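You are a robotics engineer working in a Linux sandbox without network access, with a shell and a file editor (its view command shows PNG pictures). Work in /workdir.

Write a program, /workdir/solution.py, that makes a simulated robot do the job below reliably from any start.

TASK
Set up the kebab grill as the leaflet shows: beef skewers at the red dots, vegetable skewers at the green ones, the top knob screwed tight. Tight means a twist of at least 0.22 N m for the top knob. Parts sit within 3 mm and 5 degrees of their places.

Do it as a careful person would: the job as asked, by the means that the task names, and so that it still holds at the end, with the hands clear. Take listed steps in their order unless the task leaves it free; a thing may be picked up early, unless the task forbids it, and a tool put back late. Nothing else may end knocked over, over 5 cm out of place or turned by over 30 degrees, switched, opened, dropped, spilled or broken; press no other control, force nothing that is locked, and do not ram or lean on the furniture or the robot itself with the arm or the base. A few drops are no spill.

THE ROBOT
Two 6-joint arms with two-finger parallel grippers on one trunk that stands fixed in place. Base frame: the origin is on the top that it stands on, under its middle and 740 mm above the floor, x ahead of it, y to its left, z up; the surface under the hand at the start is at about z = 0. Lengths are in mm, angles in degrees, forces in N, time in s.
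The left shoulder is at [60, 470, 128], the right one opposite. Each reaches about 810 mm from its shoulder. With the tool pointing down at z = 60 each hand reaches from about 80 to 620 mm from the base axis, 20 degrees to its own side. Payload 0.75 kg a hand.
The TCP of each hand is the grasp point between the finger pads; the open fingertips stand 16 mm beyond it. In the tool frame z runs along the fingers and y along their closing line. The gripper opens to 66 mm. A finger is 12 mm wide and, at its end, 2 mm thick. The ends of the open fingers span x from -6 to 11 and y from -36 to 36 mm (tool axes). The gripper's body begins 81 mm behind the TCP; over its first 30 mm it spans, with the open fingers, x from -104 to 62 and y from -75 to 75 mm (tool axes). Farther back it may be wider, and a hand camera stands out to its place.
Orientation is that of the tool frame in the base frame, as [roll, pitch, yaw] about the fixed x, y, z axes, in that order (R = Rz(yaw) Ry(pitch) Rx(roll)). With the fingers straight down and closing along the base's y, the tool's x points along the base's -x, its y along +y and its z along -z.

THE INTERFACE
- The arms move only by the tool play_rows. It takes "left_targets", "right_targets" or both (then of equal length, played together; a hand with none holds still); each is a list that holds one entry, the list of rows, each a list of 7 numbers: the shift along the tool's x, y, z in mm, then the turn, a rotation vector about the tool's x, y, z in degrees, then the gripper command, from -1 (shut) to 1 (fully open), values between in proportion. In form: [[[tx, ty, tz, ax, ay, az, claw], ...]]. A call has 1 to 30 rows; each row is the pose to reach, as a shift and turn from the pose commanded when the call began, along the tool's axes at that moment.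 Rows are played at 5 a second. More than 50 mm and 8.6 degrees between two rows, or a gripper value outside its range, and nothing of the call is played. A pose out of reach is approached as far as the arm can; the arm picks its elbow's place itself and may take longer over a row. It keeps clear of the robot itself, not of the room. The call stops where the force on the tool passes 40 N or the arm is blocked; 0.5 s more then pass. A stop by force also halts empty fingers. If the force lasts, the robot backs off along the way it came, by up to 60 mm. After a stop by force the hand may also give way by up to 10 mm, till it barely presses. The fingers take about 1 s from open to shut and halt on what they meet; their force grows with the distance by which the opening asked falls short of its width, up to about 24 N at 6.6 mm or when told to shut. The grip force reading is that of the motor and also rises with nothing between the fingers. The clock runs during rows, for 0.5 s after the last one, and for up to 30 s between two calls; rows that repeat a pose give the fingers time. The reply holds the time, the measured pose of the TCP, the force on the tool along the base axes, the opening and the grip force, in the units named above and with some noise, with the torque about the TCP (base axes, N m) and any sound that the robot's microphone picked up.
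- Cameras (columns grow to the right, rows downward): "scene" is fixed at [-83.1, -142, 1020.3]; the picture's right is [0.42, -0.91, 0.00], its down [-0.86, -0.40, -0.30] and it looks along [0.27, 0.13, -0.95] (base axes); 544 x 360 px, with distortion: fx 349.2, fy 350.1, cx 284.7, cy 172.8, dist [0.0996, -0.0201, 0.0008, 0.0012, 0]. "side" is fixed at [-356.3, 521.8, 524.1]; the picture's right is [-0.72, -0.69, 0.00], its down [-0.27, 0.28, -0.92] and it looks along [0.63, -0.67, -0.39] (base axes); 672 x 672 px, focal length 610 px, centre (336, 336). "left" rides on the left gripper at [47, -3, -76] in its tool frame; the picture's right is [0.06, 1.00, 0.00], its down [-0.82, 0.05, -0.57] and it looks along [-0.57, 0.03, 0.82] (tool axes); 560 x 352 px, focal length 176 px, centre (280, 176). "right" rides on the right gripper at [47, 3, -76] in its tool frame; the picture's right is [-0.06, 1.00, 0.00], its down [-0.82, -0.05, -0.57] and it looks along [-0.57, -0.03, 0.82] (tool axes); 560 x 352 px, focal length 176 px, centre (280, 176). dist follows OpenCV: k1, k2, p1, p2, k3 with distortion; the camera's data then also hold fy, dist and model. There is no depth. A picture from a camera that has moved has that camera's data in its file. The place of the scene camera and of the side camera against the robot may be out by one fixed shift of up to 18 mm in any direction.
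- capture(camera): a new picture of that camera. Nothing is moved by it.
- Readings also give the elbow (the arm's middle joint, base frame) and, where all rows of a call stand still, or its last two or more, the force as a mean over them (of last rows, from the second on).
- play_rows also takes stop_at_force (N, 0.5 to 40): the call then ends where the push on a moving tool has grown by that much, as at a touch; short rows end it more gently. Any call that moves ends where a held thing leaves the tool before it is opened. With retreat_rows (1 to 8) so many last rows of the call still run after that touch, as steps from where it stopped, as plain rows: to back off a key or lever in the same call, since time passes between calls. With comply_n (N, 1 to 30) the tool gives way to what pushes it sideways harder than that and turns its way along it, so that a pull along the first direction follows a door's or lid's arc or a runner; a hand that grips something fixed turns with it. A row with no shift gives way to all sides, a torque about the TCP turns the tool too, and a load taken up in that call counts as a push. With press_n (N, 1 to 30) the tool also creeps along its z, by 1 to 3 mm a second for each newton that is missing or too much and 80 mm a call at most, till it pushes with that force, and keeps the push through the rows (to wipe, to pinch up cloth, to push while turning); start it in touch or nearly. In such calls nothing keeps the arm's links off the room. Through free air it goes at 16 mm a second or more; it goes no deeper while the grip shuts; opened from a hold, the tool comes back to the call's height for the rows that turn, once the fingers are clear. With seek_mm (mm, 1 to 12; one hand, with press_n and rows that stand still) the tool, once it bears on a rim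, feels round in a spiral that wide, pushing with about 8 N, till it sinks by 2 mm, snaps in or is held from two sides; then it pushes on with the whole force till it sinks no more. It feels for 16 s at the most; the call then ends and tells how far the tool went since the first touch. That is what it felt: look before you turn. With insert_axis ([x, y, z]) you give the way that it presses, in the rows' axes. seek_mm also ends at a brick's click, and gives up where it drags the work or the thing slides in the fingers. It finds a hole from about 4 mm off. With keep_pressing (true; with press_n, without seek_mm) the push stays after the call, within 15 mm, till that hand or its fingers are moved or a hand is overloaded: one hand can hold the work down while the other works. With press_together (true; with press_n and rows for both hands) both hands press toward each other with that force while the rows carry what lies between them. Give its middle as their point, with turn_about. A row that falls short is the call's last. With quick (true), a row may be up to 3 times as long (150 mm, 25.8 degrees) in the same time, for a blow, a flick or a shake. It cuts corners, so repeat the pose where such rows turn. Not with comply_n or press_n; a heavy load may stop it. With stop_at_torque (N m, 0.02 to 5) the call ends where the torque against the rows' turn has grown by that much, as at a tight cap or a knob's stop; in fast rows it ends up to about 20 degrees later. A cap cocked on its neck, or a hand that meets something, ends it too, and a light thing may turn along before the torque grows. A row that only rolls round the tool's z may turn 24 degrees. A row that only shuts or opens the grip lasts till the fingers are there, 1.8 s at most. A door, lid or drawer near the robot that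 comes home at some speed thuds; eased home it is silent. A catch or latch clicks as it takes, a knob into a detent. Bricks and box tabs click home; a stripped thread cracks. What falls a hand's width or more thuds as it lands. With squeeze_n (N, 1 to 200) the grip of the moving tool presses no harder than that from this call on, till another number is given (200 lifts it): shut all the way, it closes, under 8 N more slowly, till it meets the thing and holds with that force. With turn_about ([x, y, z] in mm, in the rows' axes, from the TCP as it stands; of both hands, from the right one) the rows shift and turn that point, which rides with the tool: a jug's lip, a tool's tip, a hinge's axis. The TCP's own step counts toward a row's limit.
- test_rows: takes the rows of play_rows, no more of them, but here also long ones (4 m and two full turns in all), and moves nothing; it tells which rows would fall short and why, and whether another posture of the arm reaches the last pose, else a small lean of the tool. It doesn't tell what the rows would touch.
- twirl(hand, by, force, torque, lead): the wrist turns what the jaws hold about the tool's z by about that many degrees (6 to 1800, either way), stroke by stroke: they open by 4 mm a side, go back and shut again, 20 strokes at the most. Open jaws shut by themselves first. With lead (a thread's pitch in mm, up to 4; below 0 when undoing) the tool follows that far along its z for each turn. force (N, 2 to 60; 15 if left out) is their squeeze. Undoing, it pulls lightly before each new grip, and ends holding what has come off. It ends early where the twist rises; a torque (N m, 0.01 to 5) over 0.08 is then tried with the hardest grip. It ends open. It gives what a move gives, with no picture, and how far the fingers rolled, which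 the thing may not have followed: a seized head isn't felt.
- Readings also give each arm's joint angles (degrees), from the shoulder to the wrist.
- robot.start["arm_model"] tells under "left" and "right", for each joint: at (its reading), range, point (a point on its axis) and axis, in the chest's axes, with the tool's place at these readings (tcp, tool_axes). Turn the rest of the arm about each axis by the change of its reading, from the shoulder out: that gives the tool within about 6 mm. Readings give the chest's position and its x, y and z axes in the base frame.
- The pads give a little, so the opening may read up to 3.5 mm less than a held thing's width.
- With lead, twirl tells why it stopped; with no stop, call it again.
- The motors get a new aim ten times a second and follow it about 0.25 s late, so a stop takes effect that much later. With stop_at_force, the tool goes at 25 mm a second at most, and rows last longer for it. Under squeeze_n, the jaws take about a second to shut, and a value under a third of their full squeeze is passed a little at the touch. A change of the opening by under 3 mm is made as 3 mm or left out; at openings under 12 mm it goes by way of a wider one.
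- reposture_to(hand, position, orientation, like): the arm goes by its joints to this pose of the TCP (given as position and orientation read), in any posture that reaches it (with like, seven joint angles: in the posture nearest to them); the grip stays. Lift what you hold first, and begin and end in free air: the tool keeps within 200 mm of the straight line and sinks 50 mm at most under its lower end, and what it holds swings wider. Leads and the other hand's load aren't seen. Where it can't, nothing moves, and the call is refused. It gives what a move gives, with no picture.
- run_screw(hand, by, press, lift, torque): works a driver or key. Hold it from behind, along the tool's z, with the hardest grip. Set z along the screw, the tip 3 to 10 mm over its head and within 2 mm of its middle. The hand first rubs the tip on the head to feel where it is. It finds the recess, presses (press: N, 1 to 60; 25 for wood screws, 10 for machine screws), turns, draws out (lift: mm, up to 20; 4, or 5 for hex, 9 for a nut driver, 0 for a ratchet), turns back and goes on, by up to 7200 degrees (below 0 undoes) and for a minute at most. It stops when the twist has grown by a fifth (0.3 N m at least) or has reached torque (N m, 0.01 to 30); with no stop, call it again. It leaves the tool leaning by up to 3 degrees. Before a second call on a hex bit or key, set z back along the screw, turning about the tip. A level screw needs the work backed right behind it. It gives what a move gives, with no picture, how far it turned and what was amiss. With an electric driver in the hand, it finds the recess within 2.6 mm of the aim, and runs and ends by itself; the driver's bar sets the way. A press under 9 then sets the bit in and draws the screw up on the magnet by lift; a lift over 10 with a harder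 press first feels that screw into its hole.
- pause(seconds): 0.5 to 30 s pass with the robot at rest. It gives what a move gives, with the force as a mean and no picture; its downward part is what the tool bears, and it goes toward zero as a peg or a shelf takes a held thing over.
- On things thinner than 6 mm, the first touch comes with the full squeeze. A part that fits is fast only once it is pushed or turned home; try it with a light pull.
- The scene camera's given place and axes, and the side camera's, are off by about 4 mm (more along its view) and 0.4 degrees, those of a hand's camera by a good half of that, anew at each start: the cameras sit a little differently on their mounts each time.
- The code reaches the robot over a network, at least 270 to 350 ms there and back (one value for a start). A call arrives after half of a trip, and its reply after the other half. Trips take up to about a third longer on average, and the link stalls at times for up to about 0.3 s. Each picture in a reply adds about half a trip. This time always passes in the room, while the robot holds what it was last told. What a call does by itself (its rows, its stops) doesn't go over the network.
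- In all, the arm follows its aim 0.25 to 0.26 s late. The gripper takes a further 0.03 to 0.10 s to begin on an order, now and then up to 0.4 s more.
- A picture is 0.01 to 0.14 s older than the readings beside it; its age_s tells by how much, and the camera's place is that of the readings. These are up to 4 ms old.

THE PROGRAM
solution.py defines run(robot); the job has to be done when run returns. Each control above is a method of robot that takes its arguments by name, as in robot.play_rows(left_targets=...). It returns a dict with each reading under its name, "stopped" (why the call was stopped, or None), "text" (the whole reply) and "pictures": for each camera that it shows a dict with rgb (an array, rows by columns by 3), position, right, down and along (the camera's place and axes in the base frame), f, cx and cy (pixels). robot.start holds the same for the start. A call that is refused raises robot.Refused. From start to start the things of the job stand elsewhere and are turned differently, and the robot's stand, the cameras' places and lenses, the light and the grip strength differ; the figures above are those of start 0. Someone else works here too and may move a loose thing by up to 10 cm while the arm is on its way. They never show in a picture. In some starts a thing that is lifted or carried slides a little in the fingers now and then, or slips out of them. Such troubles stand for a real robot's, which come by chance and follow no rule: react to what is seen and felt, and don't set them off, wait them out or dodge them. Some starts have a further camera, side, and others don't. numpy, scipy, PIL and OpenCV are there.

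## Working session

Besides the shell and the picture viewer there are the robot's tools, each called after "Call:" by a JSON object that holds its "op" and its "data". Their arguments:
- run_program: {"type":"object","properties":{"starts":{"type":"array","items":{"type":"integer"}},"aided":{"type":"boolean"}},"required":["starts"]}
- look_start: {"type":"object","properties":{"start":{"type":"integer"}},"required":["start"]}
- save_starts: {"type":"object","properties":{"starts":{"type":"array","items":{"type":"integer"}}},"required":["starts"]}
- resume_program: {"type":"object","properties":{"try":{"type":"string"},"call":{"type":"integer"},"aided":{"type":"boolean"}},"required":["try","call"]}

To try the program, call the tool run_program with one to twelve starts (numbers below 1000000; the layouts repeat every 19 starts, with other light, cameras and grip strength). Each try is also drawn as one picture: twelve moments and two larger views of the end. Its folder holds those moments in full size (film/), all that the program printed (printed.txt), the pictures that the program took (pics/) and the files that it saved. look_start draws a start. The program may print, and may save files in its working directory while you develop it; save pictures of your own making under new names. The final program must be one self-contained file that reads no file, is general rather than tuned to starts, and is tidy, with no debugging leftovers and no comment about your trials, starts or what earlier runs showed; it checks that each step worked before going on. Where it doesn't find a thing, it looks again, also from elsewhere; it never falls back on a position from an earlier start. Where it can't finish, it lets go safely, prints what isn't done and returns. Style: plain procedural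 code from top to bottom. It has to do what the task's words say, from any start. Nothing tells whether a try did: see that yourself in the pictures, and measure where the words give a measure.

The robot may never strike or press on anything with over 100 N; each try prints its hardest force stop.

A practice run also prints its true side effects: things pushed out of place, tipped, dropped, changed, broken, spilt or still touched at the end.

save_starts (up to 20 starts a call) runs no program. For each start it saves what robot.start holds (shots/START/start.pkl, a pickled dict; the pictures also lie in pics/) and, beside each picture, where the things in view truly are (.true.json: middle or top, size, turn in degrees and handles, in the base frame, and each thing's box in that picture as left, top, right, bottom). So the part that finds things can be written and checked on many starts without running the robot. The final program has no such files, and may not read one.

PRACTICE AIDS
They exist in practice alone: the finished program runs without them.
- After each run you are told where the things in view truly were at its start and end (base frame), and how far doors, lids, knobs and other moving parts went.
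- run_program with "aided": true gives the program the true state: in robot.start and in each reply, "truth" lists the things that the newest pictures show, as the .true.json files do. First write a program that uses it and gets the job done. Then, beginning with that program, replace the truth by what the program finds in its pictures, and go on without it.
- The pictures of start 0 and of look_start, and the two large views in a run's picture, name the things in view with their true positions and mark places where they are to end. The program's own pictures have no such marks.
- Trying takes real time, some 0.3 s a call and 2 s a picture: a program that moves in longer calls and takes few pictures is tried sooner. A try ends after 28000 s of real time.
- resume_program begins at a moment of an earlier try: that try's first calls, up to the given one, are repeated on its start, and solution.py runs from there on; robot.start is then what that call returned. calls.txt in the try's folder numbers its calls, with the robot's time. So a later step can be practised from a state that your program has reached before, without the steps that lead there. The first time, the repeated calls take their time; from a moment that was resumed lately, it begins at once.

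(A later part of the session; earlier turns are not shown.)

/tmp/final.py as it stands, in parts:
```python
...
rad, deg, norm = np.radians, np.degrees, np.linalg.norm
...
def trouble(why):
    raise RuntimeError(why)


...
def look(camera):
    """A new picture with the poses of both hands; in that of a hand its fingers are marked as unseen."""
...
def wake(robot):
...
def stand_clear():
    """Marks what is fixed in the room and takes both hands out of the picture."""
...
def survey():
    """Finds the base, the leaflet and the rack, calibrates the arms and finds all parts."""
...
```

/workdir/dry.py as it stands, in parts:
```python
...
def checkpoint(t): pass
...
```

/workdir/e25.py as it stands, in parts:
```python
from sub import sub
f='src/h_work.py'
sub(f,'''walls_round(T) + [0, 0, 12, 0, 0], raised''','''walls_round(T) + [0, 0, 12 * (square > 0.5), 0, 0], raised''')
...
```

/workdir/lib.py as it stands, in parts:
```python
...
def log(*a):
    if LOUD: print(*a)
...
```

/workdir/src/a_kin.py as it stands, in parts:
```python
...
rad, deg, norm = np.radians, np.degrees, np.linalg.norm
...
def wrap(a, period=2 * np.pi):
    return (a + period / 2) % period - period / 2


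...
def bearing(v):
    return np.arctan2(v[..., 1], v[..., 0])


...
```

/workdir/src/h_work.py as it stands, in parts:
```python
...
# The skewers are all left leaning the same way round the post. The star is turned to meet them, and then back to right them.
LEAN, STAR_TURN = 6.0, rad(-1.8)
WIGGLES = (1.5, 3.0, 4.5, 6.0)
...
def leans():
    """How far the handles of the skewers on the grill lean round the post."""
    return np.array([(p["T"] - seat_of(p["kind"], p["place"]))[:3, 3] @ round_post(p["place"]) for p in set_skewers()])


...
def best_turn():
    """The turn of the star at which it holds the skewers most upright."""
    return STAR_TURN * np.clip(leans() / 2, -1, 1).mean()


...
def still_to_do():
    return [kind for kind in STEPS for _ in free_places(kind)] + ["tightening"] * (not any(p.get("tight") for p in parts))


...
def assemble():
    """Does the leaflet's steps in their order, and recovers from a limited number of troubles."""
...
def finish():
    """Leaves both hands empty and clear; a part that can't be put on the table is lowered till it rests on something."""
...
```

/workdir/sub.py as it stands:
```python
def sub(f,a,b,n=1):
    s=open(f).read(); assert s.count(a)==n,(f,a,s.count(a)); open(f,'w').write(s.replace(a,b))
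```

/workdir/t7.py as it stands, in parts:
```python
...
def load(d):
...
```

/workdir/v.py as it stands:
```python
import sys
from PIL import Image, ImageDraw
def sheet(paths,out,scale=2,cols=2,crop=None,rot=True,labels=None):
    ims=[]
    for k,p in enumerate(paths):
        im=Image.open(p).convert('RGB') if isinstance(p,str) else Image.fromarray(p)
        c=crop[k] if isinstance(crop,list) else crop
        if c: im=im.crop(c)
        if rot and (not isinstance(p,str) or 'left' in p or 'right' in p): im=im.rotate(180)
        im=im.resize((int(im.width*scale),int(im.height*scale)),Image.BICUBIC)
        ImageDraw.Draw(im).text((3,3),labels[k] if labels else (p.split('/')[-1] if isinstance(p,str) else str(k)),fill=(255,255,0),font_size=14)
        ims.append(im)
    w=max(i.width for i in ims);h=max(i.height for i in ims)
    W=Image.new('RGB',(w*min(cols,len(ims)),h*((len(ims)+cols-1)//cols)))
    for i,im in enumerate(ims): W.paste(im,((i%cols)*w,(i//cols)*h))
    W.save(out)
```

```bash
cd /workdir && awk '/MOUNT beef/{p=1} p' runs/022_start1023/log.txt | grep -v "note None\| base \|twist\|  at \|peer\|bring\|shut\|locate" | cut -c1-170 | tail -120
```

```text
411 957s p82 side 0.87 -0.00 0.00 rod 173.93 0.60 square 0.96
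420 970s p83 side 0.75 -4.03 -3.00 rod -2.70 -8.06 square 0.88
424 978s p84 LEFT vegetable skewer 3 0.66 [-7.   2.7  0.1] 0.00
433 993s p85 LEFT vegetable skewer 3 0.78 [-6.6 -1.1 -0.3] 0.00
447 1014s p86 LEFT vegetable skewer 3 0.73 [-7.3  0.9  0.3] 0.00
447 1014s p86 CHECKPOINT step
447 1014s p86 MOUNT vegetable skewer 1 0 left 16.80 25.00 under [-31.1  -9.1 112.2 -24.9  81.9 103.5]
462 1052s p90 side 0.78 4.03 -1.50 rod 116.18 5.85 square 0.70
471 1076s p92 side 0.81 -5.04 -3.00 rod 99.84 -5.64 square 0.60
480 1089s p93 side 0.82 -1.01 -4.50 rod 0.50 -0.60 square 0.54
485 1097s p94 LEFT vegetable skewer 1 0.86 [ 4.5  3.1 -0.1] 0.00
493 1111s p95 LEFT vegetable skewer 1 0.90 [ 2.9  5.5 -0.4] 0.00
493 1111s p95 CHECKPOINT step
493 1111s p95 MOUNT vegetable skewer 2 2 left 28.50 25.00 under [ -80.3   -7.2  110.1   24.8   82.6 -104.8]
509 1154s p99 side 0.86 -9.07 0.00 rod 176.55 -7.66 square 0.63
516 1164s p100 side 0.70 -7.06 -3.00 rod -10.26 -11.09 square 0.59
520 1171s p101 LEFT vegetable skewer 2 0.88 [-4.3 -3.   0.4] 0.00
531 1188s p102 LEFT vegetable skewer 2 0.93 [ 2.   2.3 -0.1] -0.00
531 1188s p102 CHECKPOINT step
539 1217s p104 handle 3 0.70 [-3.6 -5.9  0.5]
539 1217s p104 handle 1 0.63 [ 7.8 -4.5  0.3]
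539 1217s p104 handle 5 0.61 [1.8 8.6 0.1]
539 1217s p104 handle 0 0.61 [2.8 7.7 0.3]
539 1217s p104 handle 2 0.65 [2.4 4.6 0.7]
539 1217s p104 handle 4 0.73 [-7.4  1.7  0.3]
539 1217s p104 CHECKPOINT step
539 1217s p104 MOUNT beef skewer 1 3 left 26.15 25.00 under [-78.1  21.5  62.9  25.1  94.3 -85.9]
553 1241s p107 LEFT beef skewer 1 0.69 [-4.3  3.  -0.1] -0.00
553 1241s p107 CHECKPOINT step
560 1265s p109 handle 3 0.77 [-2.2  6.5 -0. ]
560 1265s p109 handle 1 0.76 [ 8.1 -6.4 -0.7]
560 1265s p109 handle 5 0.58 [ 4.8  8.4 -0.7]
560 1265s p109 handle 0 0.86 [ 5.2  5.5 -1.4]
560 1265s p109 handle 2 0.88 [ 1.5  4.  -0.4]
560 1265s p109 handle 4 0.77 [-5.7  4.  -0.3]
560 1265s p109 CHECKPOINT step
560 1265s p109 MOUNT beef skewer 2 1 left 23.01 25.00 under [-46.4  14.4  73.8 -20.4  77.2  55.6]
576 1300s p112 LEFT beef skewer 2 0.81 [2.4 3.4 0.1] -0.00
576 1300s p112 CHECKPOINT step
586 1338s p114 handle 3 0.69 [-0.2  7.4 -0.5]
586 1338s p114 handle 1 0.69 [ 0.6  3.4 -0.6]
586 1338s p114 handle 5 0.70 [ 4.5  6.6 -0.4]
586 1338s p114 handle 0 0.71 [ 2.8  5.2 -0.6]
586 1338s p114 handle 2 0.76 [ 1.8  5.9 -0.2]
586 1338s p114 handle 4 0.77 [-4.5  4.  -0. ]
586 1338s p114 CHECKPOINT step
586 1338s p114 MOUNT beef skewer 3 5 right 19.48 25.00 under [ 49.5  20.8  64.1  21.8  82.7 -60.9]
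600 1367s p117 LEFT beef skewer 3 0.83 [ 4.   5.5 -0.2] -0.00
600 1367s p117 CHECKPOINT step
608 1396s p119 handle 3 0.54 [-1.2  7.1 -0.1]
608 1396s p119 handle 1 0.65 [ 3.   4.7 -0.6]
608 1396s p119 handle 5 0.52 [2.1 6.9 0.4]
608 1396s p119 handle 0 0.69 [ 4.2  5.5 -0.5]
608 1396s p119 handle 2 0.62 [2.5 5.8 0.1]
608 1396s p119 handle 4 0.76 [-6.4  3.6 -0.1]
608 1396s p119 CHECKPOINT step
608 1396s p119 MOUNT vegetable skewer 3 4 right 19.48 25.00 under [65.9  8.5 81.8 -2.7 64.8  6.5]
622 1422s p122 LEFT vegetable skewer 3 0.76 [-0.6  6.5  0.2] 0.00
622 1422s p122 CHECKPOINT step
630 1450s p124 handle 3 0.77 [-1.1  7.1 -0.4]
630 1450s p124 handle 1 0.82 [ 3.3  2.7 -1.6]
630 1450s p124 handle 5 0.77 [ 4.6  7.4 -1.2]
630 1450s p124 handle 0 0.86 [ 4.8  5.7 -1.9]
630 1450s p124 handle 2 0.76 [ 1.5  4.6 -0.6]
630 1450s p124 handle 4 0.86 [-1.3  8.5 -0.6]
630 1450s p124 CHECKPOINT step
630 1450s p124 MOUNT beef skewer 2 1 left 22.83 25.00 under [-45.5  18.7  67.6 -24.1  86.9  74.4]
644 1483s p127 LEFT beef skewer 2 0.75 [2.4 6.  0.3] 0.00
644 1483s p127 CHECKPOINT step
652 1513s p129 handle 3 0.72 [-0.7  6.5 -0.1]
652 1513s p129 handle 1 0.62 [1.6 5.5 0.5]
652 1513s p129 handle 5 0.58 [2.4 6.4 0.3]
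652 1513s p129 handle 0 0.67 [2.1 6.1 0.8]
652 1513s p129 handle 2 0.63 [1.6 5.6 0.4]
652 1513s p129 handle 4 0.73 [-2.   7.1  1. ]
652 1513s p129 MOUNT star 1 None left 13.27 20.00 under [-35.4  34.8  81.1   0.9  44.1  -2.3]
685 1572s p136 hold star 0.76 [0.5 0.8 0.4] [0.3 0.5 0.1]
689 1583s p136   wiggle 1.50 34.03 [ 2.4 -5.2  5.1]
690 1588s p136   wiggle 3.00 34.01 [ 1.5 -5.1  5.6]
691 1593s p136   wiggle 4.50 23.36 [ 3.  -4.3  1.9]
698 1604s p137 LEFT star 1 0.70 [1.2 1.3 2. ] -1.32
698 1604s p137 CHECKPOINT step
704 1629s p139 handle 3 0.93 [-0.5  4.5  0. ]
704 1629s p139 handle 1 0.96 [ 1.7  1.6 -0.4]
704 1629s p139 handle 5 0.98 [2.3 3.2 0.3]
704 1629s p139 handle 0 0.98 [1.7 2.4 0.1]
704 1629s p139 handle 2 1.00 [ 0.3  3.2 -0.7]
704 1629s p139 handle 4 1.00 [-0.2  4.5 -0.4]
704 1629s p139 rings 0.93 [ 0.8 -0.8  0.7] -1.07 [4.8 4.3 4.2 4.4 4.7 4.5] -1.74
704 1629s p139 CHECKPOINT step
704 1629s p139 MOUNT knob 1 None right 11.31 20.00 over [ 38.8  34.7  81.8   5.5  44.  165.4]
720 1667s p142 hold knob 0.70 [ 1.  -0.5 -0.9] [ 0.1 -0.4 -0. ]
727 1682s p142   wiggle 1.50 7.59 [1.9 3.3 5.9]
728 1687s p142   wiggle 3.00 1.24 [0.8 1.7 0.5]
731 1694s p142   wiggle 2.00 -1.25 [1.6 2.2 6.6]
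736 1700s p143 LEFT knob 1 0.76 [ 0.7 -0.2 -1.6] -0.00
736 1700s p143 CHECKPOINT step
736 1700s p143 range -130.00 20.00 -1.56 0
740 1712s p144 knob at 0.58 [2.4 1.  1.1]
744 1726s p144 stroke 0 False -129.48 0.56 [2.6 1.7 1.9] [-4.5  6.7  0.8] [ 2. -9.  9.] 32.90
748 1741s p144 stroke 1 False -129.08 0.05 [2.5 1.9 1.5] [-3.2  4.9 -0.6] [28.  7.  8.] 31.10
752 1758s p144 stroke 2 False -129.33 -0.47 [3.3 2.2 0.8] [-3.8  5.9 -0.4] [-1. -4. 15.] 30.70
755 1764s p145 knob at 0.61 [ 3.5  2.5 -1.7]
757 1773s p145 stroke 3 False -129.31 -1.60 [ 2.2  1.3 -0.1] [-2.8  4.8  0.4] [-10.  -4.   7.] 32.90
761 1788s p145 stroke 4 False -129.19 -2.12 [ 1.8  1.  -3.1] [-2.6  4.1  0.1] [ 1. -5.  9.] 31.80
765 1803s p145 stroke 5 False -129.26 -2.63 [ 2.6  1.4 -1.2] [-3.2  5.7  0. ] [-3.  1.  8.] 30.70
769 1818s p145 stroke 6 False -129.44 -3.15 [ 1.9  1.1 -4. ] [-3.6  5.5  0.4] [ -9. -11.  12.] 32.90
772 1825s p146 knob at 0.57 [ 1.3  1.6 -2.3]
774 1834s p146 stroke 7 False -129.50 -3.23 [ 2.5  1.6 -3. ] [-4.1  7.2  1.1] [-22. -16.   8.] 32.20
778 1850s p146 stroke 8 False -129.60 -3.75 [ 2.5  1.4 -3. ] [-4.7  5.7 -0.8] [-17. -16.   8.] 30.70
782 1866s p146 stroke 9 False -129.50 -4.27 [ 2.2  1.3 -3.2] [-4.2  6.4  0.2] [-15. -18.  10.] 32.90
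786 1881s p146 stroke 10 False -129.22 -4.79 [ 1.7  0.8 -4.5] [-2.5  5.4  0.4] [22.  4. 10.] 32.20
789 1888s p147 knob at 0.54 [-0.4  0.9 -3. ]
791 1896s p147 stroke 11 False -129.76 -4.42 [ 2.5  1.5 -5.2] [-4.3  8.2  0.4] [-27. -26.  10.] 30.70
795 1911s p147 stroke 12 False -129.84 -4.94 [ 1.8  0.7 -4.1] [-5.7  7.1  0.5] [-17. -21.   5.] 32.60
799 1926s p147 stroke 13 False -129.42 -5.46 [ 1.7  0.8 -5. ] [-4.  5.  0.] [-19. -14.   6.] 32.20
803 1935s p147 play_rows | stopped in row 17 (left hand): the torque grew by the amount asked; the commanded pose is now the measured one | 
803 1940s p147 stroke 14 True -70.45 -5.77 [ 1.3  1.6 -4. ] [-1.3  1.3  1.6] [ -4.  -7. -27.] 30.70
807 1947s p148 knob at 0.56 [ 2.   1.5 -6.4]
818 1964s p148 CHECKPOINT step
```

```bash
cd /workdir && ls runs/022_start1012; for s in 1012 1013 1015 1016 1017 1018 1019 1020 1021 1022 1023; do echo "$s $(grep -h 'LEFT star\| rings\|TRUE' runs/022_start$s/log.txt | cut -d' ' -f4- | tr '\n' '|' | tr -s ' ')"; done; cat t105.py | head -40
```

```text
calls.txt
film
film.png
log.txt
out.pkl
pics
printed.txt
solution.py
1012 LEFT star 1 0.93 [0.1 0.4 1.2] -1.47|rings 0.73 [0.8 0.4 0.1] -1.53 [4.3 5.1 4.6 4.4 4.9 4.9] -1.80|
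1013 LEFT star 1 0.73 [-0.2 -0.3 0.3] -1.47|rings 0.74 [-0.6 -0.2 1. ] -1.35 [4.2 4.5 4.6 5.2 4.4 4.5] -1.63|
1015 LEFT star 1 0.74 [-0.2 0.4 0.1] -1.60|rings 0.82 [ 0.5 -0.3 0.8] -1.50 [4.5 4.3 4.5 4.5 4.6 4.3] -1.79|
1016 LEFT star 1 0.91 [-1.1 1.4 0.4] -1.59|rings 0.91 [-1.2 0.2 -0.2] -1.87 [4. 4.7 4.4 4.8 4.3 4.6] -1.57|
1017 LEFT star 1 0.87 [ 0. -1. 0.4] -2.29|rings 0.77 [-0.5 -0.3 0.7] -2.49 [4.9 5.2 4.9 4.2 5.3 5.3] -1.50|
1018 LEFT star 1 0.82 [-0.1 0.9 0.5] -1.61|rings 0.75 [ 1.3 -0.3 0.1] -1.72 [4.2 4.1 5. 4.4 4.6 4.5] -1.46|
1019 LEFT star 1 0.60 [-0.3 -0.9 -0.8] -1.92|rings 0.74 [-1.4 -0.8 0.3] -1.88 [4.2 4.8 4.1 4.9 5.2 4.2] -1.69|
1020 LEFT star 1 0.71 [-1.3 0.6 -0. ] -1.65|rings 0.72 [-1.4 0.9 1.2] -1.81 [5.5 4.3 4.5 4.8 4.4 5. ] -1.70|
1021 LEFT star 1 0.69 [-1.5 0.5 0.4] -1.20|rings 0.81 [ 0.2 -1.4 -0.1] -1.35 [5.1 4.5 4.2 4.4 5.2 4.6] -1.79|
1022 LEFT star 1 0.80 [-1.1 1.8 1.1] -1.65|rings 0.85 [0.5 1.9 0.9] -1.90 [5.4 4.5 4.5 4.3 4.5 4.5] -1.36|
1023 LEFT star 1 0.70 [1.2 1.3 2. ] -1.32|rings 0.93 [ 0.8 -0.8 0.7] -1.07 [4.8 4.3 4.2 4.4 4.7 4.5] -1.74|
# per skewer: at release, before star, after star, true end (middle), cup true
from lib import *
import re
rows=[]
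for d in sys.argv[1:]:
    O=pickle.load(open(d+'/out.pkl','rb')); B=O['grill']['T']; L=open(d+'/log.txt').read().split('\n')
    nums=lambda s:[float(x) for x in re.findall(r'-?\d+\.?\d*',s)]
    left={};before={};after={};cur={};place=None;hand={}
    for l in L:
        w=l.split()
        if len(w)<4: continue
        if w[3]=='MOUNT':
            if 'skewer' in l: place=int(w[7]); hand[place]=w[8][0]
            if w[4]=='star': before=dict(cur)
        if w[3]=='LEFT' and 'skewer' in l: left[place]=nums(l.split('[')[1])[:2]
        if w[3]=='handle' and float(w[5])>0.5: cur[int(w[4])]=nums(l.split('[')[1])[:2]
        if w[3]=='rings': after=dict(cur)
    tr=O['truth'][max(O['truth'])]; b=[t for t in tr if 'base' in t['name']][0]; c=np.array(b['centre'][:2]); y0=bearing(B[:3,0])
    true={};cup={}
    for t in tr:
        p=np.array(t['centre'][:2])-c
        if 'cup' in t['name'] or 'skewer' in t['name']:
            k=int(np.round((bearing(p)-y0)/(np.pi/3)))%6; a=y0+k*np.pi/3
            (cup if 'cup' in t['name'] else true)[k]=(p@polar(1,a)[:2]-60,p@polar(1,a+np.pi/2)[:2])
    for k in range(6):
        r=np.r_[left[k],before.get(k,[np.nan]*2),after.get(k,[np.nan]*2),true[k],cup[k]]; rows.append(r)
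        if len(sys.argv)<5 or norm(true[k])>2.55: print(d[-3:],k,hand[k],'az %4.0f'%deg(wrap(y0+k*np.pi/3)),r.reshape(-1,2).round(1).tolist())
R=np.array(rows); R=R[~np.isnan(R).any(1)]
print('mean',R.mean(0).round(2)); print('std',R.std(0).round(2))
for i in (0,1):
    X=np.c_[R[:,4+i],R[:,8+i],np.ones(len(R))]; co=np.linalg.lstsq(X,R[:,6+i],rcond=None)[0]; print('true on after,cup',co.round(2),np.std(X@co-R[:,6+i]).round(2))
    X=np.c_[R[:,2+i],np.ones(len(R))]; co=np.linalg.lstsq(X,R[:,4+i],rcond=None)[0]; print('after on before',co.round(2),np.std(X@co-R[:,4+i]).round(2))
    X=np.c_[R[:,i],np.ones(len(R))]; co=np.linalg.lstsq(X,R[:,2+i],rcond=None)[0]; print('before on left',co.round(2),np.std(X@co-R[:,2+i]).round(2))
print('handle |after|',np.percentile(norm(R[:,4:6],axis=1),[10,50,90,97,100]).round(1))
```

```bash
cd /workdir && cat > t115.py <<'EOF'
from lib import *
import re
for d in sorted(glob.glob('runs/020_*')):
    O=pickle.load(open(d+'/out.pkl','rb')); L=open(d+'/log.txt').read().split('\n'); B=O['grill']['T']
    l=[l for l in L if ' rings ' in l][-1]; n=int(l.split()[2][1:]); meas=float(l.split(']')[1].split()[0])
    out=[]; 
    for k in sorted(O['truth']):
        tr=O['truth'][k]
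        if k<n-1 or not tr: continue
        b=[t for t in tr if 'base' in t['name']]; s=[t for t in tr if 'star' in t['name']]
        if b and s:
            key=[x for x in s[0] if 'turn' in x or 'yaw' in x][0]
            out.append('%.1f'%wrap(s[0][key]-b[0][key]-90,60)); by=b[0][key]
    print(d[-3:],meas,'base err %.2f'%wrap(deg(bearing(B[:3,0]))-by-90,120),out)
print(s[0])
EOF
python t115.py; python t105.py runs/020_* | tail -12
```

```text
301 -1.33 base err 0.67 ['29.0', '29.0', '29.0', '29.0', '29.0', '29.0', '29.0', '29.0', '29.0', '29.0', '29.0', '29.0']
302 -1.51 base err 0.05 ['29.0', '29.0', '29.0', '29.0', '29.0', '29.0', '29.0', '29.0', '29.0', '29.0', '29.0', '29.0']
305 -1.24 base err -0.36 ['29.0', '29.0', '29.0', '29.0', '29.0', '29.0', '29.0', '29.0', '29.0', '29.0', '29.0']
310 -1.54 base err 0.52 ['29.0', '29.0', '29.0', '29.0', '29.0', '29.0', '29.0', '29.0', '29.0', '-30.0', '-30.0', '-30.0']
311 -1.53 base err 0.14 ['28.0', '28.0', '28.0', '28.0', '28.0', '29.0', '29.0', '29.0', '29.0', '29.0', '-30.0', '-30.0']
312 -1.87 base err 1.24 ['29.0', '29.0', '29.0', '29.0', '29.0', '29.0', '29.0', '29.0', '-30.0', '-30.0', '-30.0']
313 -1.6 base err 0.88 ['28.0', '28.0', '28.0', '28.0', '28.0', '28.0', '28.0', '29.0', '29.0', '29.0', '29.0', '29.0']
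314 -2.02 base err -0.54 ['28.0', '28.0', '28.0', '28.0', '28.0', '28.0', '28.0', '28.0', '28.0', '28.0', '28.0', '28.0', '28.0', '28.0', '28.0']
315 -1.97 base err 0.79 ['28.0', '28.0', '28.0', '28.0', '28.0', '28.0', '28.0', '29.0', '29.0', '29.0', '29.0', '29.0']
316 -1.06 base err 0.45 ['29.0', '29.0', '29.0', '29.0', '29.0', '29.0', '29.0', '29.0', '29.0', '29.0', '29.0', '29.0', '29.0', '29.0', '29.0', '29.0', '29.0', '29.0', '29.0']
{'name': 'top star', 'centre': [310.0, -11.0, 230.0], 'size': [128.0, 145.0, 16.0], 'yaw': -151.0, 'tilt': 0, 'foot_top_z': [222.0, 238.0]}
314 3 l az  136 [[-1.5, 6.7], [-1.4, 6.9], [-0.4, 3.4], [-0.5, 2.7], [0.1, 0.6]]
314 5 l az -104 [[0.9, 5.7], [1.3, 6.5], [1.4, 2.7], [1.1, 2.4], [0.4, 1.2]]
315 4 l az -112 [[1.5, 3.6], [2.7, 5.1], [3.4, 0.1], [2.2, -1.6], [0.9, -1.1]]
mean [-0.08  5.21 -0.2   5.93  0.09  2.49 -0.03  0.99 -0.04 -0.33]
std [1.82 1.16 2.1  1.06 2.13 1.24 1.47 0.99 0.57 0.75]
true on after,cup [ 0.52  0.06 -0.08] 0.98
after on before [0.84 0.26] 1.21
before on left [ 0.95 -0.13] 1.19
true on after,cup [0.25 0.79 0.62] 0.7
after on before [0.41 0.05] 1.16
before on left [0.5  3.34] 0.89
handle |after| [2.1 3.3 4.3 5.4 6.2]
```

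```bash
cd /workdir && cat src/y_scen2.py; head -5 runs/022_start1014/calls.txt | cut -c1-200; python - <<'EOF'
import pickle
for s in (1005,1008,1010):
    O=pickle.load(open('/workdir/runs/021_start%d/out.pkl'%s,'rb')); print(s,O['grill']['T'][:2,3].round(1))
for s in (1014,1019,1012):
    O=pickle.load(open('/workdir/runs/022_start%d/out.pkl'%s,'rb')); print(s,O['grill']['T'][:2,3].round(1))
EOF
```

```text
import json,glob as _g
FAULT={}
def which(robot):
    p=np.array(robot.start['pictures']['scene']['position'])
    for f in _g.glob('/workdir/shots/3*/pics/000_scene.json'):
        if norm(np.array(json.load(open(f))['position'])-p)<0.5: return int(f.split('/')[3])
    return -1
_lower=lower
def lower(h,part,seat):
    if part['kind']=='star' and FAULT.get('yaw'):
        a=FAULT.pop('yaw'); log('FAULT yaw',a); seat=seat@frame(R=turn(2,rad(a)))
    return _lower(h,part,seat)
_check=check_rings
def check_rings(star):
    _check(star)
    if FAULT.pop('rings',0): log('FAULT rings'); note_loose(star); trouble('forced')
_do=do_step
def do_step(kind):
    n=sum(p['placed'] for p in parts if p['kind'] in SKEWERS)
    if kind in SKEWERS and n in FAULT.get('rack',{}):
        D=FAULT['rack'].pop(n); R=bot['rack']; M=frame(R[:3,3]+[D[0],D[1],0],turn(2,rad(D[2])))@frame(-R[:3,3]); log('FAULT rack',str(D))
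        bot['rack']=M@R; posts['rack']=np.array([[*p[:2], r, 0, top] for r, top in ((11, 38), (36, 9)) for p in apply(bot['rack'], RACK)])
        for p in parts:
            if 'slot' in p: p['T']=frame(apply(M,p['T'][:3,3])); mark_part(p)
    return _do(kind)
def dev_main(robot):
    FAULT.update({301:{'yaw':9},302:{'yaw':-9},303:{'rings':1},304:{'rack':{0:(40,50,15),3:(-30,60,0),5:(50,-20,0)}},305:{'yaw':13,'rack':{1:(-40,40,-20)}}}.get(which(robot),{}))
    wake(robot); log('FAULTS',str(FAULT))
    try:
        stand_clear(); survey(); log('survey',' '.join('%s%d,%d'%(p['name'][:2],*p['T'][:2,3]) for p in parts)); checkpoint('survey')
        assemble()
    except RuntimeError as why: log('STOP',why); print('Stopped:',why)
    finish(); look('scene')
    print("Not done: " + ", ".join(still_to_do()) if still_to_do() else "done")
1 0.9 s reposture_to
2 2.8 s play_rows
3 3.8 s reposture_to
4 5.8 s play_rows
5 8.8 s play_rows
1005 [293.7 -15.1]
1008 [234.1 103. ]
1010 [316.6  13. ]
1014 [319.2  38.1]
1019 [307.4 -10.4]
1012 [275.5 -13.4]
```

```bash
cd /workdir && cat > e26.py <<'EOF'
from sub import sub
f='src/h_work.py'
sub(f,'LEAN, STAR_TURN = 6.0, rad(-1.8)','LEAN, STAR_TURN = 6.0, rad(-2.2)')
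sub(f,'np.clip(leans() / 2, -1, 1).mean()','np.clip(leans() / 1.2, -1, 1).mean()')
EOF
python e26.py
cat > src/y_scen3.py <<'EOF'
import json,glob as _g
FAULT={}
def which(robot):
    p=np.array(robot.start['pictures']['scene']['position'])
    for f in _g.glob('/workdir/shots/3*/pics/000_scene.json'):
        if norm(np.array(json.load(open(f))['position'])-p)<0.5: return int(f.split('/')[3])
    return -1
_lower=lower
def lower(h,part,seat):
    n=sum(p['placed'] for p in parts)
    if n in FAULT.get('fail',[]):
        FAULT['fail'].remove(n); log('FAULT fail'); trouble('forced')
    return _lower(h,part,seat)
_fs=find_standing
def find_standing(views,heat,kind,count):
    return [] if kind==FAULT.get('miss') else _fs(views,heat,kind,count)
def dev_main(robot):
    FAULT.update({317:{'fail':[8]},318:{'fail':[12]},319:{'miss':'guard','fail':[1]}}.get(which(robot),{}))
    wake(robot); log('FAULTS',str(FAULT))
    try:
        stand_clear(); survey(); log('survey',' '.join('%s%d,%d'%(p['name'][:2],*p['T'][:2,3]) for p in parts)); checkpoint('survey')
        assemble()
    except RuntimeError as why: log('STOP',why); print('Stopped:',why)
    finish(); look('scene')
    print("Not done: " + ", ".join(still_to_do()) if still_to_do() else "done")
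EOF
python strip.py /tmp/final.py; ./mk.sh src/x_dev.py src/y_scen3.py; (python dry.py 5 | cut -c1-700) ; ls shots/317/pics shots/319/pics; sed -n '/^def watch/,/^def sight_skewer/p;/^def insert/,/^def release/p' src/h_work.py
```

```text
unused function run
2277 lines; longest 149 ; >150: 0
2377 solution.py
5 co:r46o/7 gu:r50o/22 cu:l33o/10 cu:r33o/20 cu:r25o/16 cu:r25o/16 cu:r33o/24 cu:r25o/16 be:l35u/19 (1.0 185 0.88) <0 0.80 True> be:l25u/20 (1.0 167 0.66) <0 0.80 True> be:l25u/18 (1.0 208 0.19) <0 0.80 True> ve:l35u/12 (1.0 235 0.77) <0 0.80 True> ve:l25u/19 (1.0 182 0.86) <0 0.80 True> ve:l25u/22 (1.0 222 0.03) <60 0.40 True> (1.0 167 0.64) (1.0 174 0.63) st:l20o/10 (1.0 153 0.64) (1.0 229 0.39) kn:r20o/12 range 160 't get tight sim 1271 cpu 76s
MB 161.708
shots/317/pics:
000_left.json
000_left.png
000_left.true.json
000_right.json
000_right.png
000_right.true.json
000_scene.json
000_scene.png
000_scene.true.json
000_side.json
000_side.png
000_side.true.json

shots/319/pics:
000_left.json
000_left.png
000_left.true.json
000_right.json
000_right.png
000_right.true.json
000_scene.json
000_scene.png
000_scene.true.json
000_side.json
000_side.png
000_side.true.json
def watch(h, part, over, square):
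    """The other hand's picture of a held skewer, at least so squarely from the side; None if there is no such view.

    That hand keeps clear of the holder's way down from the given pose over the cup."""
    T, closing = held_pose(h, part), arms[h]["T"][:3, 1]
    alike = np.array([p["T"][:3, 3] - T[:3, 3] for p in parts if p["kind"] == part["kind"] and p is not part])

    def liking(ways):
        aside = np.abs(np.cross(ways[:, None], alike)[..., 2]).min(1)
        return (ways @ closing) ** 4 * (np.abs(ways @ closing) > square) * np.clip(aside / 40, 0.3, 1)

    walls, last = walls_round(T) + [0, 0, 12 * (square > 0.5), 0, 0], raised(over, -50) @ frame([0, 0, -BACK])
    sweep = np.vstack([arm_posts(h, ik(h, pose)) for pose in (arms[h]["T"], over, last)]) - [0, 0, 0, 25, 0]
    posts["sweep"] = sweep[sweep[:, 2] > 8]
    P = apply(T, np.vstack([polar(8, np.arange(4) * np.pi / 2, z) for z in (5, 30, 60, 100)]))
    view = peer(OTHER[h], P, walls, (110, 280), (-5, 28), liking)
    del posts["sweep"]
    return view


def show_skewer(h, part, over):
    """A picture from the side of a skewer held over its cup; where other parts are in the way, it is held farther out for that."""
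    outward, out = unit((held_pose(h, part) - grill["T"])[:3, 3] * [1, 1, 0]), 0
    for far, square in ((0, 0.8), (60, 0.8), (35, 0.75), (60, 0.55), (60, 0.4), (35, 0.4), (0, 0.3)):
        if far != out:
            path = line(h, frame(out * outward) @ over, frame(far * outward) @ over)
            if far > out and clearance(h, path).min() < min(clearance(h, path[0])[0] - 2, 12):
                continue
            follow(h, path, 0.3)
            out = far
        view = watch(h, part, over, square)
        if view:
            break
    log("shown", out, square, view is not None)
    if out:
        glide(h, over, 0.3)
    return view


def sight_skewer(h, part, view, bare):
def insert(h, part, place):
    """Carries the held part to its place and onto its guide, measuring anew for each try; gives the seat, turned as the part is."""
    kind, top, spin = part["kind"], SEATS[part["kind"]][2], None
    turns = frame(R=turn(2, AZIMUTHS[::6] if kind == "star" else AZIMUTHS))
    for attempt, (far, angle) in enumerate(ASIDES if kind in SKEWERS + ("guard",) else [(0, 0)] * 5):
        spin = turns[bring(h, part, seat_of(kind, place) @ turns, top)] if spin is None else spin
        view = look(h)
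        if kind not in SKEWERS:
            measure_hold(h, part, view)
        there, over = base_in_place(h, view), fk(h, arms[h]["goal"])
        side = show_skewer(h, part, over) if there and kind in SKEWERS else None
        if not there or side and not fit_base(side, 0.8, False) or attempt == 1 and kind == "knob":
            find_base(OTHER[h])
            spin = None
            continue
        seat = seat_of(kind, place) @ spin
        G = sight_skewer(h, part, side, True) if side else None
        if G is not None:
            slid = (held_pose(h, part) - arms[h]["T"] @ inv(G))[2, 3]
            hold(h, part, G)
            if slid > 9:
                glide(h, raised(fk(h, arms[h]["goal"]), slid), 0.2)
                continue
        aside = polar(far, bearing((seat - side["T"])[:3, 3] if side else (seat @ part["grasp"])[:3, 2]) + rad(angle))
        if lower(h, part, frame(aside) @ seat @ frame(R=turn(2, leans().mean() / PEGS if kind == "star" else 0))):
            if side:
                side = look(OTHER[h]) if norm((side["tools"][h] - over)[:2, 3]) < 20 else watch(h, part, over, 0.65)
            G = sight_skewer(h, part, side, False) if side else None
            tip = np.zeros(3) if G is None else apply(inv(seat) @ arms[h]["T"], inv(G)[:3, 3])
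            if norm(tip[:2]) < 13 and tip[2] < 12:
                return seat
        sink(h, part, seat, top, 0.3)
        if kind == "star":
            break
    trouble("the %s doesn't go on" % kind)


def release(h, part):
```

```bash
cd /workdir && ls && cat src/y_scen3.py && wc -l solution.py && cp -r src bak/src_023 && ls bak
```

```text
bak
d1.txt
d2.txt
dig.py
dimfit.py
dry.py
e1.py
e2.py
e22.py
e23.py
e24.py
e25.py
e26.py
e3.py
e4.py
e5.py
fake.py
lib.py
mem.txt
mk.sh
pics
replay.py
runs
shots
solution.py
src
start0
strip.py
sub.py
t1.py
t10.py
t100.py
t101.py
t102.py
t103.py
t104.py
t105.py
t106.py
t107.py
t11.py
t110.py
t111.py
t112.py
t113.py
t114.py
t115.py
t12.py
t13.py
t14.py
t15.py
t16.py
t17.py
t18.py
t19.py
t2.py
t20.py
t21.py
t22.py
t23.py
t24.py
t25.py
t26.py
t27.py
t28.py
t29.py
t3.py
t30.py
t31.py
t32.py
t33.py
t34.py
t35.py
t36.py
t37.py
t38.py
t39.py
t4.py
t40.py
t41.py
t42.py
t43.py
t44.py
t45.py
t5.py
t50.py
t51.py
t52.py
t53.py
t54.py
t55.py
t56.py
t57.py
t58.py
t59.py
t6.py
t60.py
t61.py
t62.py
t63.py
t64.py
t65.py
t66.py
t67.py
t68.py
t69.py
t7.py
t70.py
t71.py
t72.py
t73.py
t74.py
t75.py
t76.py
t77.py
t78.py
t79.py
t8.py
t80.py
t81.py
t82.py
t83.py
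t84.py
t85.py
t86.py
t87.py
t88.py
t89.py
t9.py
t90.py
t91.py
t92.py
t93.py
t94.py
t95.py
t96.py
t97.py
t98.py
t99.py
v.py
view
views003.pkl
views003b.pkl
import json,glob as _g
FAULT={}
def which(robot):
    p=np.array(robot.start['pictures']['scene']['position'])
    for f in _g.glob('/workdir/shots/3*/pics/000_scene.json'):
        if norm(np.array(json.load(open(f))['position'])-p)<0.5: return int(f.split('/')[3])
    return -1
_lower=lower
def lower(h,part,seat):
    n=sum(p['placed'] for p in parts)
    if n in FAULT.get('fail',[]):
        FAULT['fail'].remove(n); log('FAULT fail'); trouble('forced')
    return _lower(h,part,seat)
_fs=find_standing
def find_standing(views,heat,kind,count):
    return [] if kind==FAULT.get('miss') else _fs(views,heat,kind,count)
def dev_main(robot):
    FAULT.update({317:{'fail':[8]},318:{'fail':[12]},319:{'miss':'guard','fail':[1]}}.get(which(robot),{}))
    wake(robot); log('FAULTS',str(FAULT))
    try:
        stand_clear(); survey(); log('survey',' '.join('%s%d,%d'%(p['name'][:2],*p['T'][:2,3]) for p in parts)); checkpoint('survey')
        assemble()
    except RuntimeError as why: log('STOP',why); print('Stopped:',why)
    finish(); look('scene')
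    print("Not done: " + ", ".join(still_to_do()) if still_to_do() else "done")
2377 solution.py
solution_010.py
src_008
src_009
src_010
src_010b
src_011a
src_012
src_013
src_014
src_015
src_015b
src_016
src_021
src_022
src_023
```

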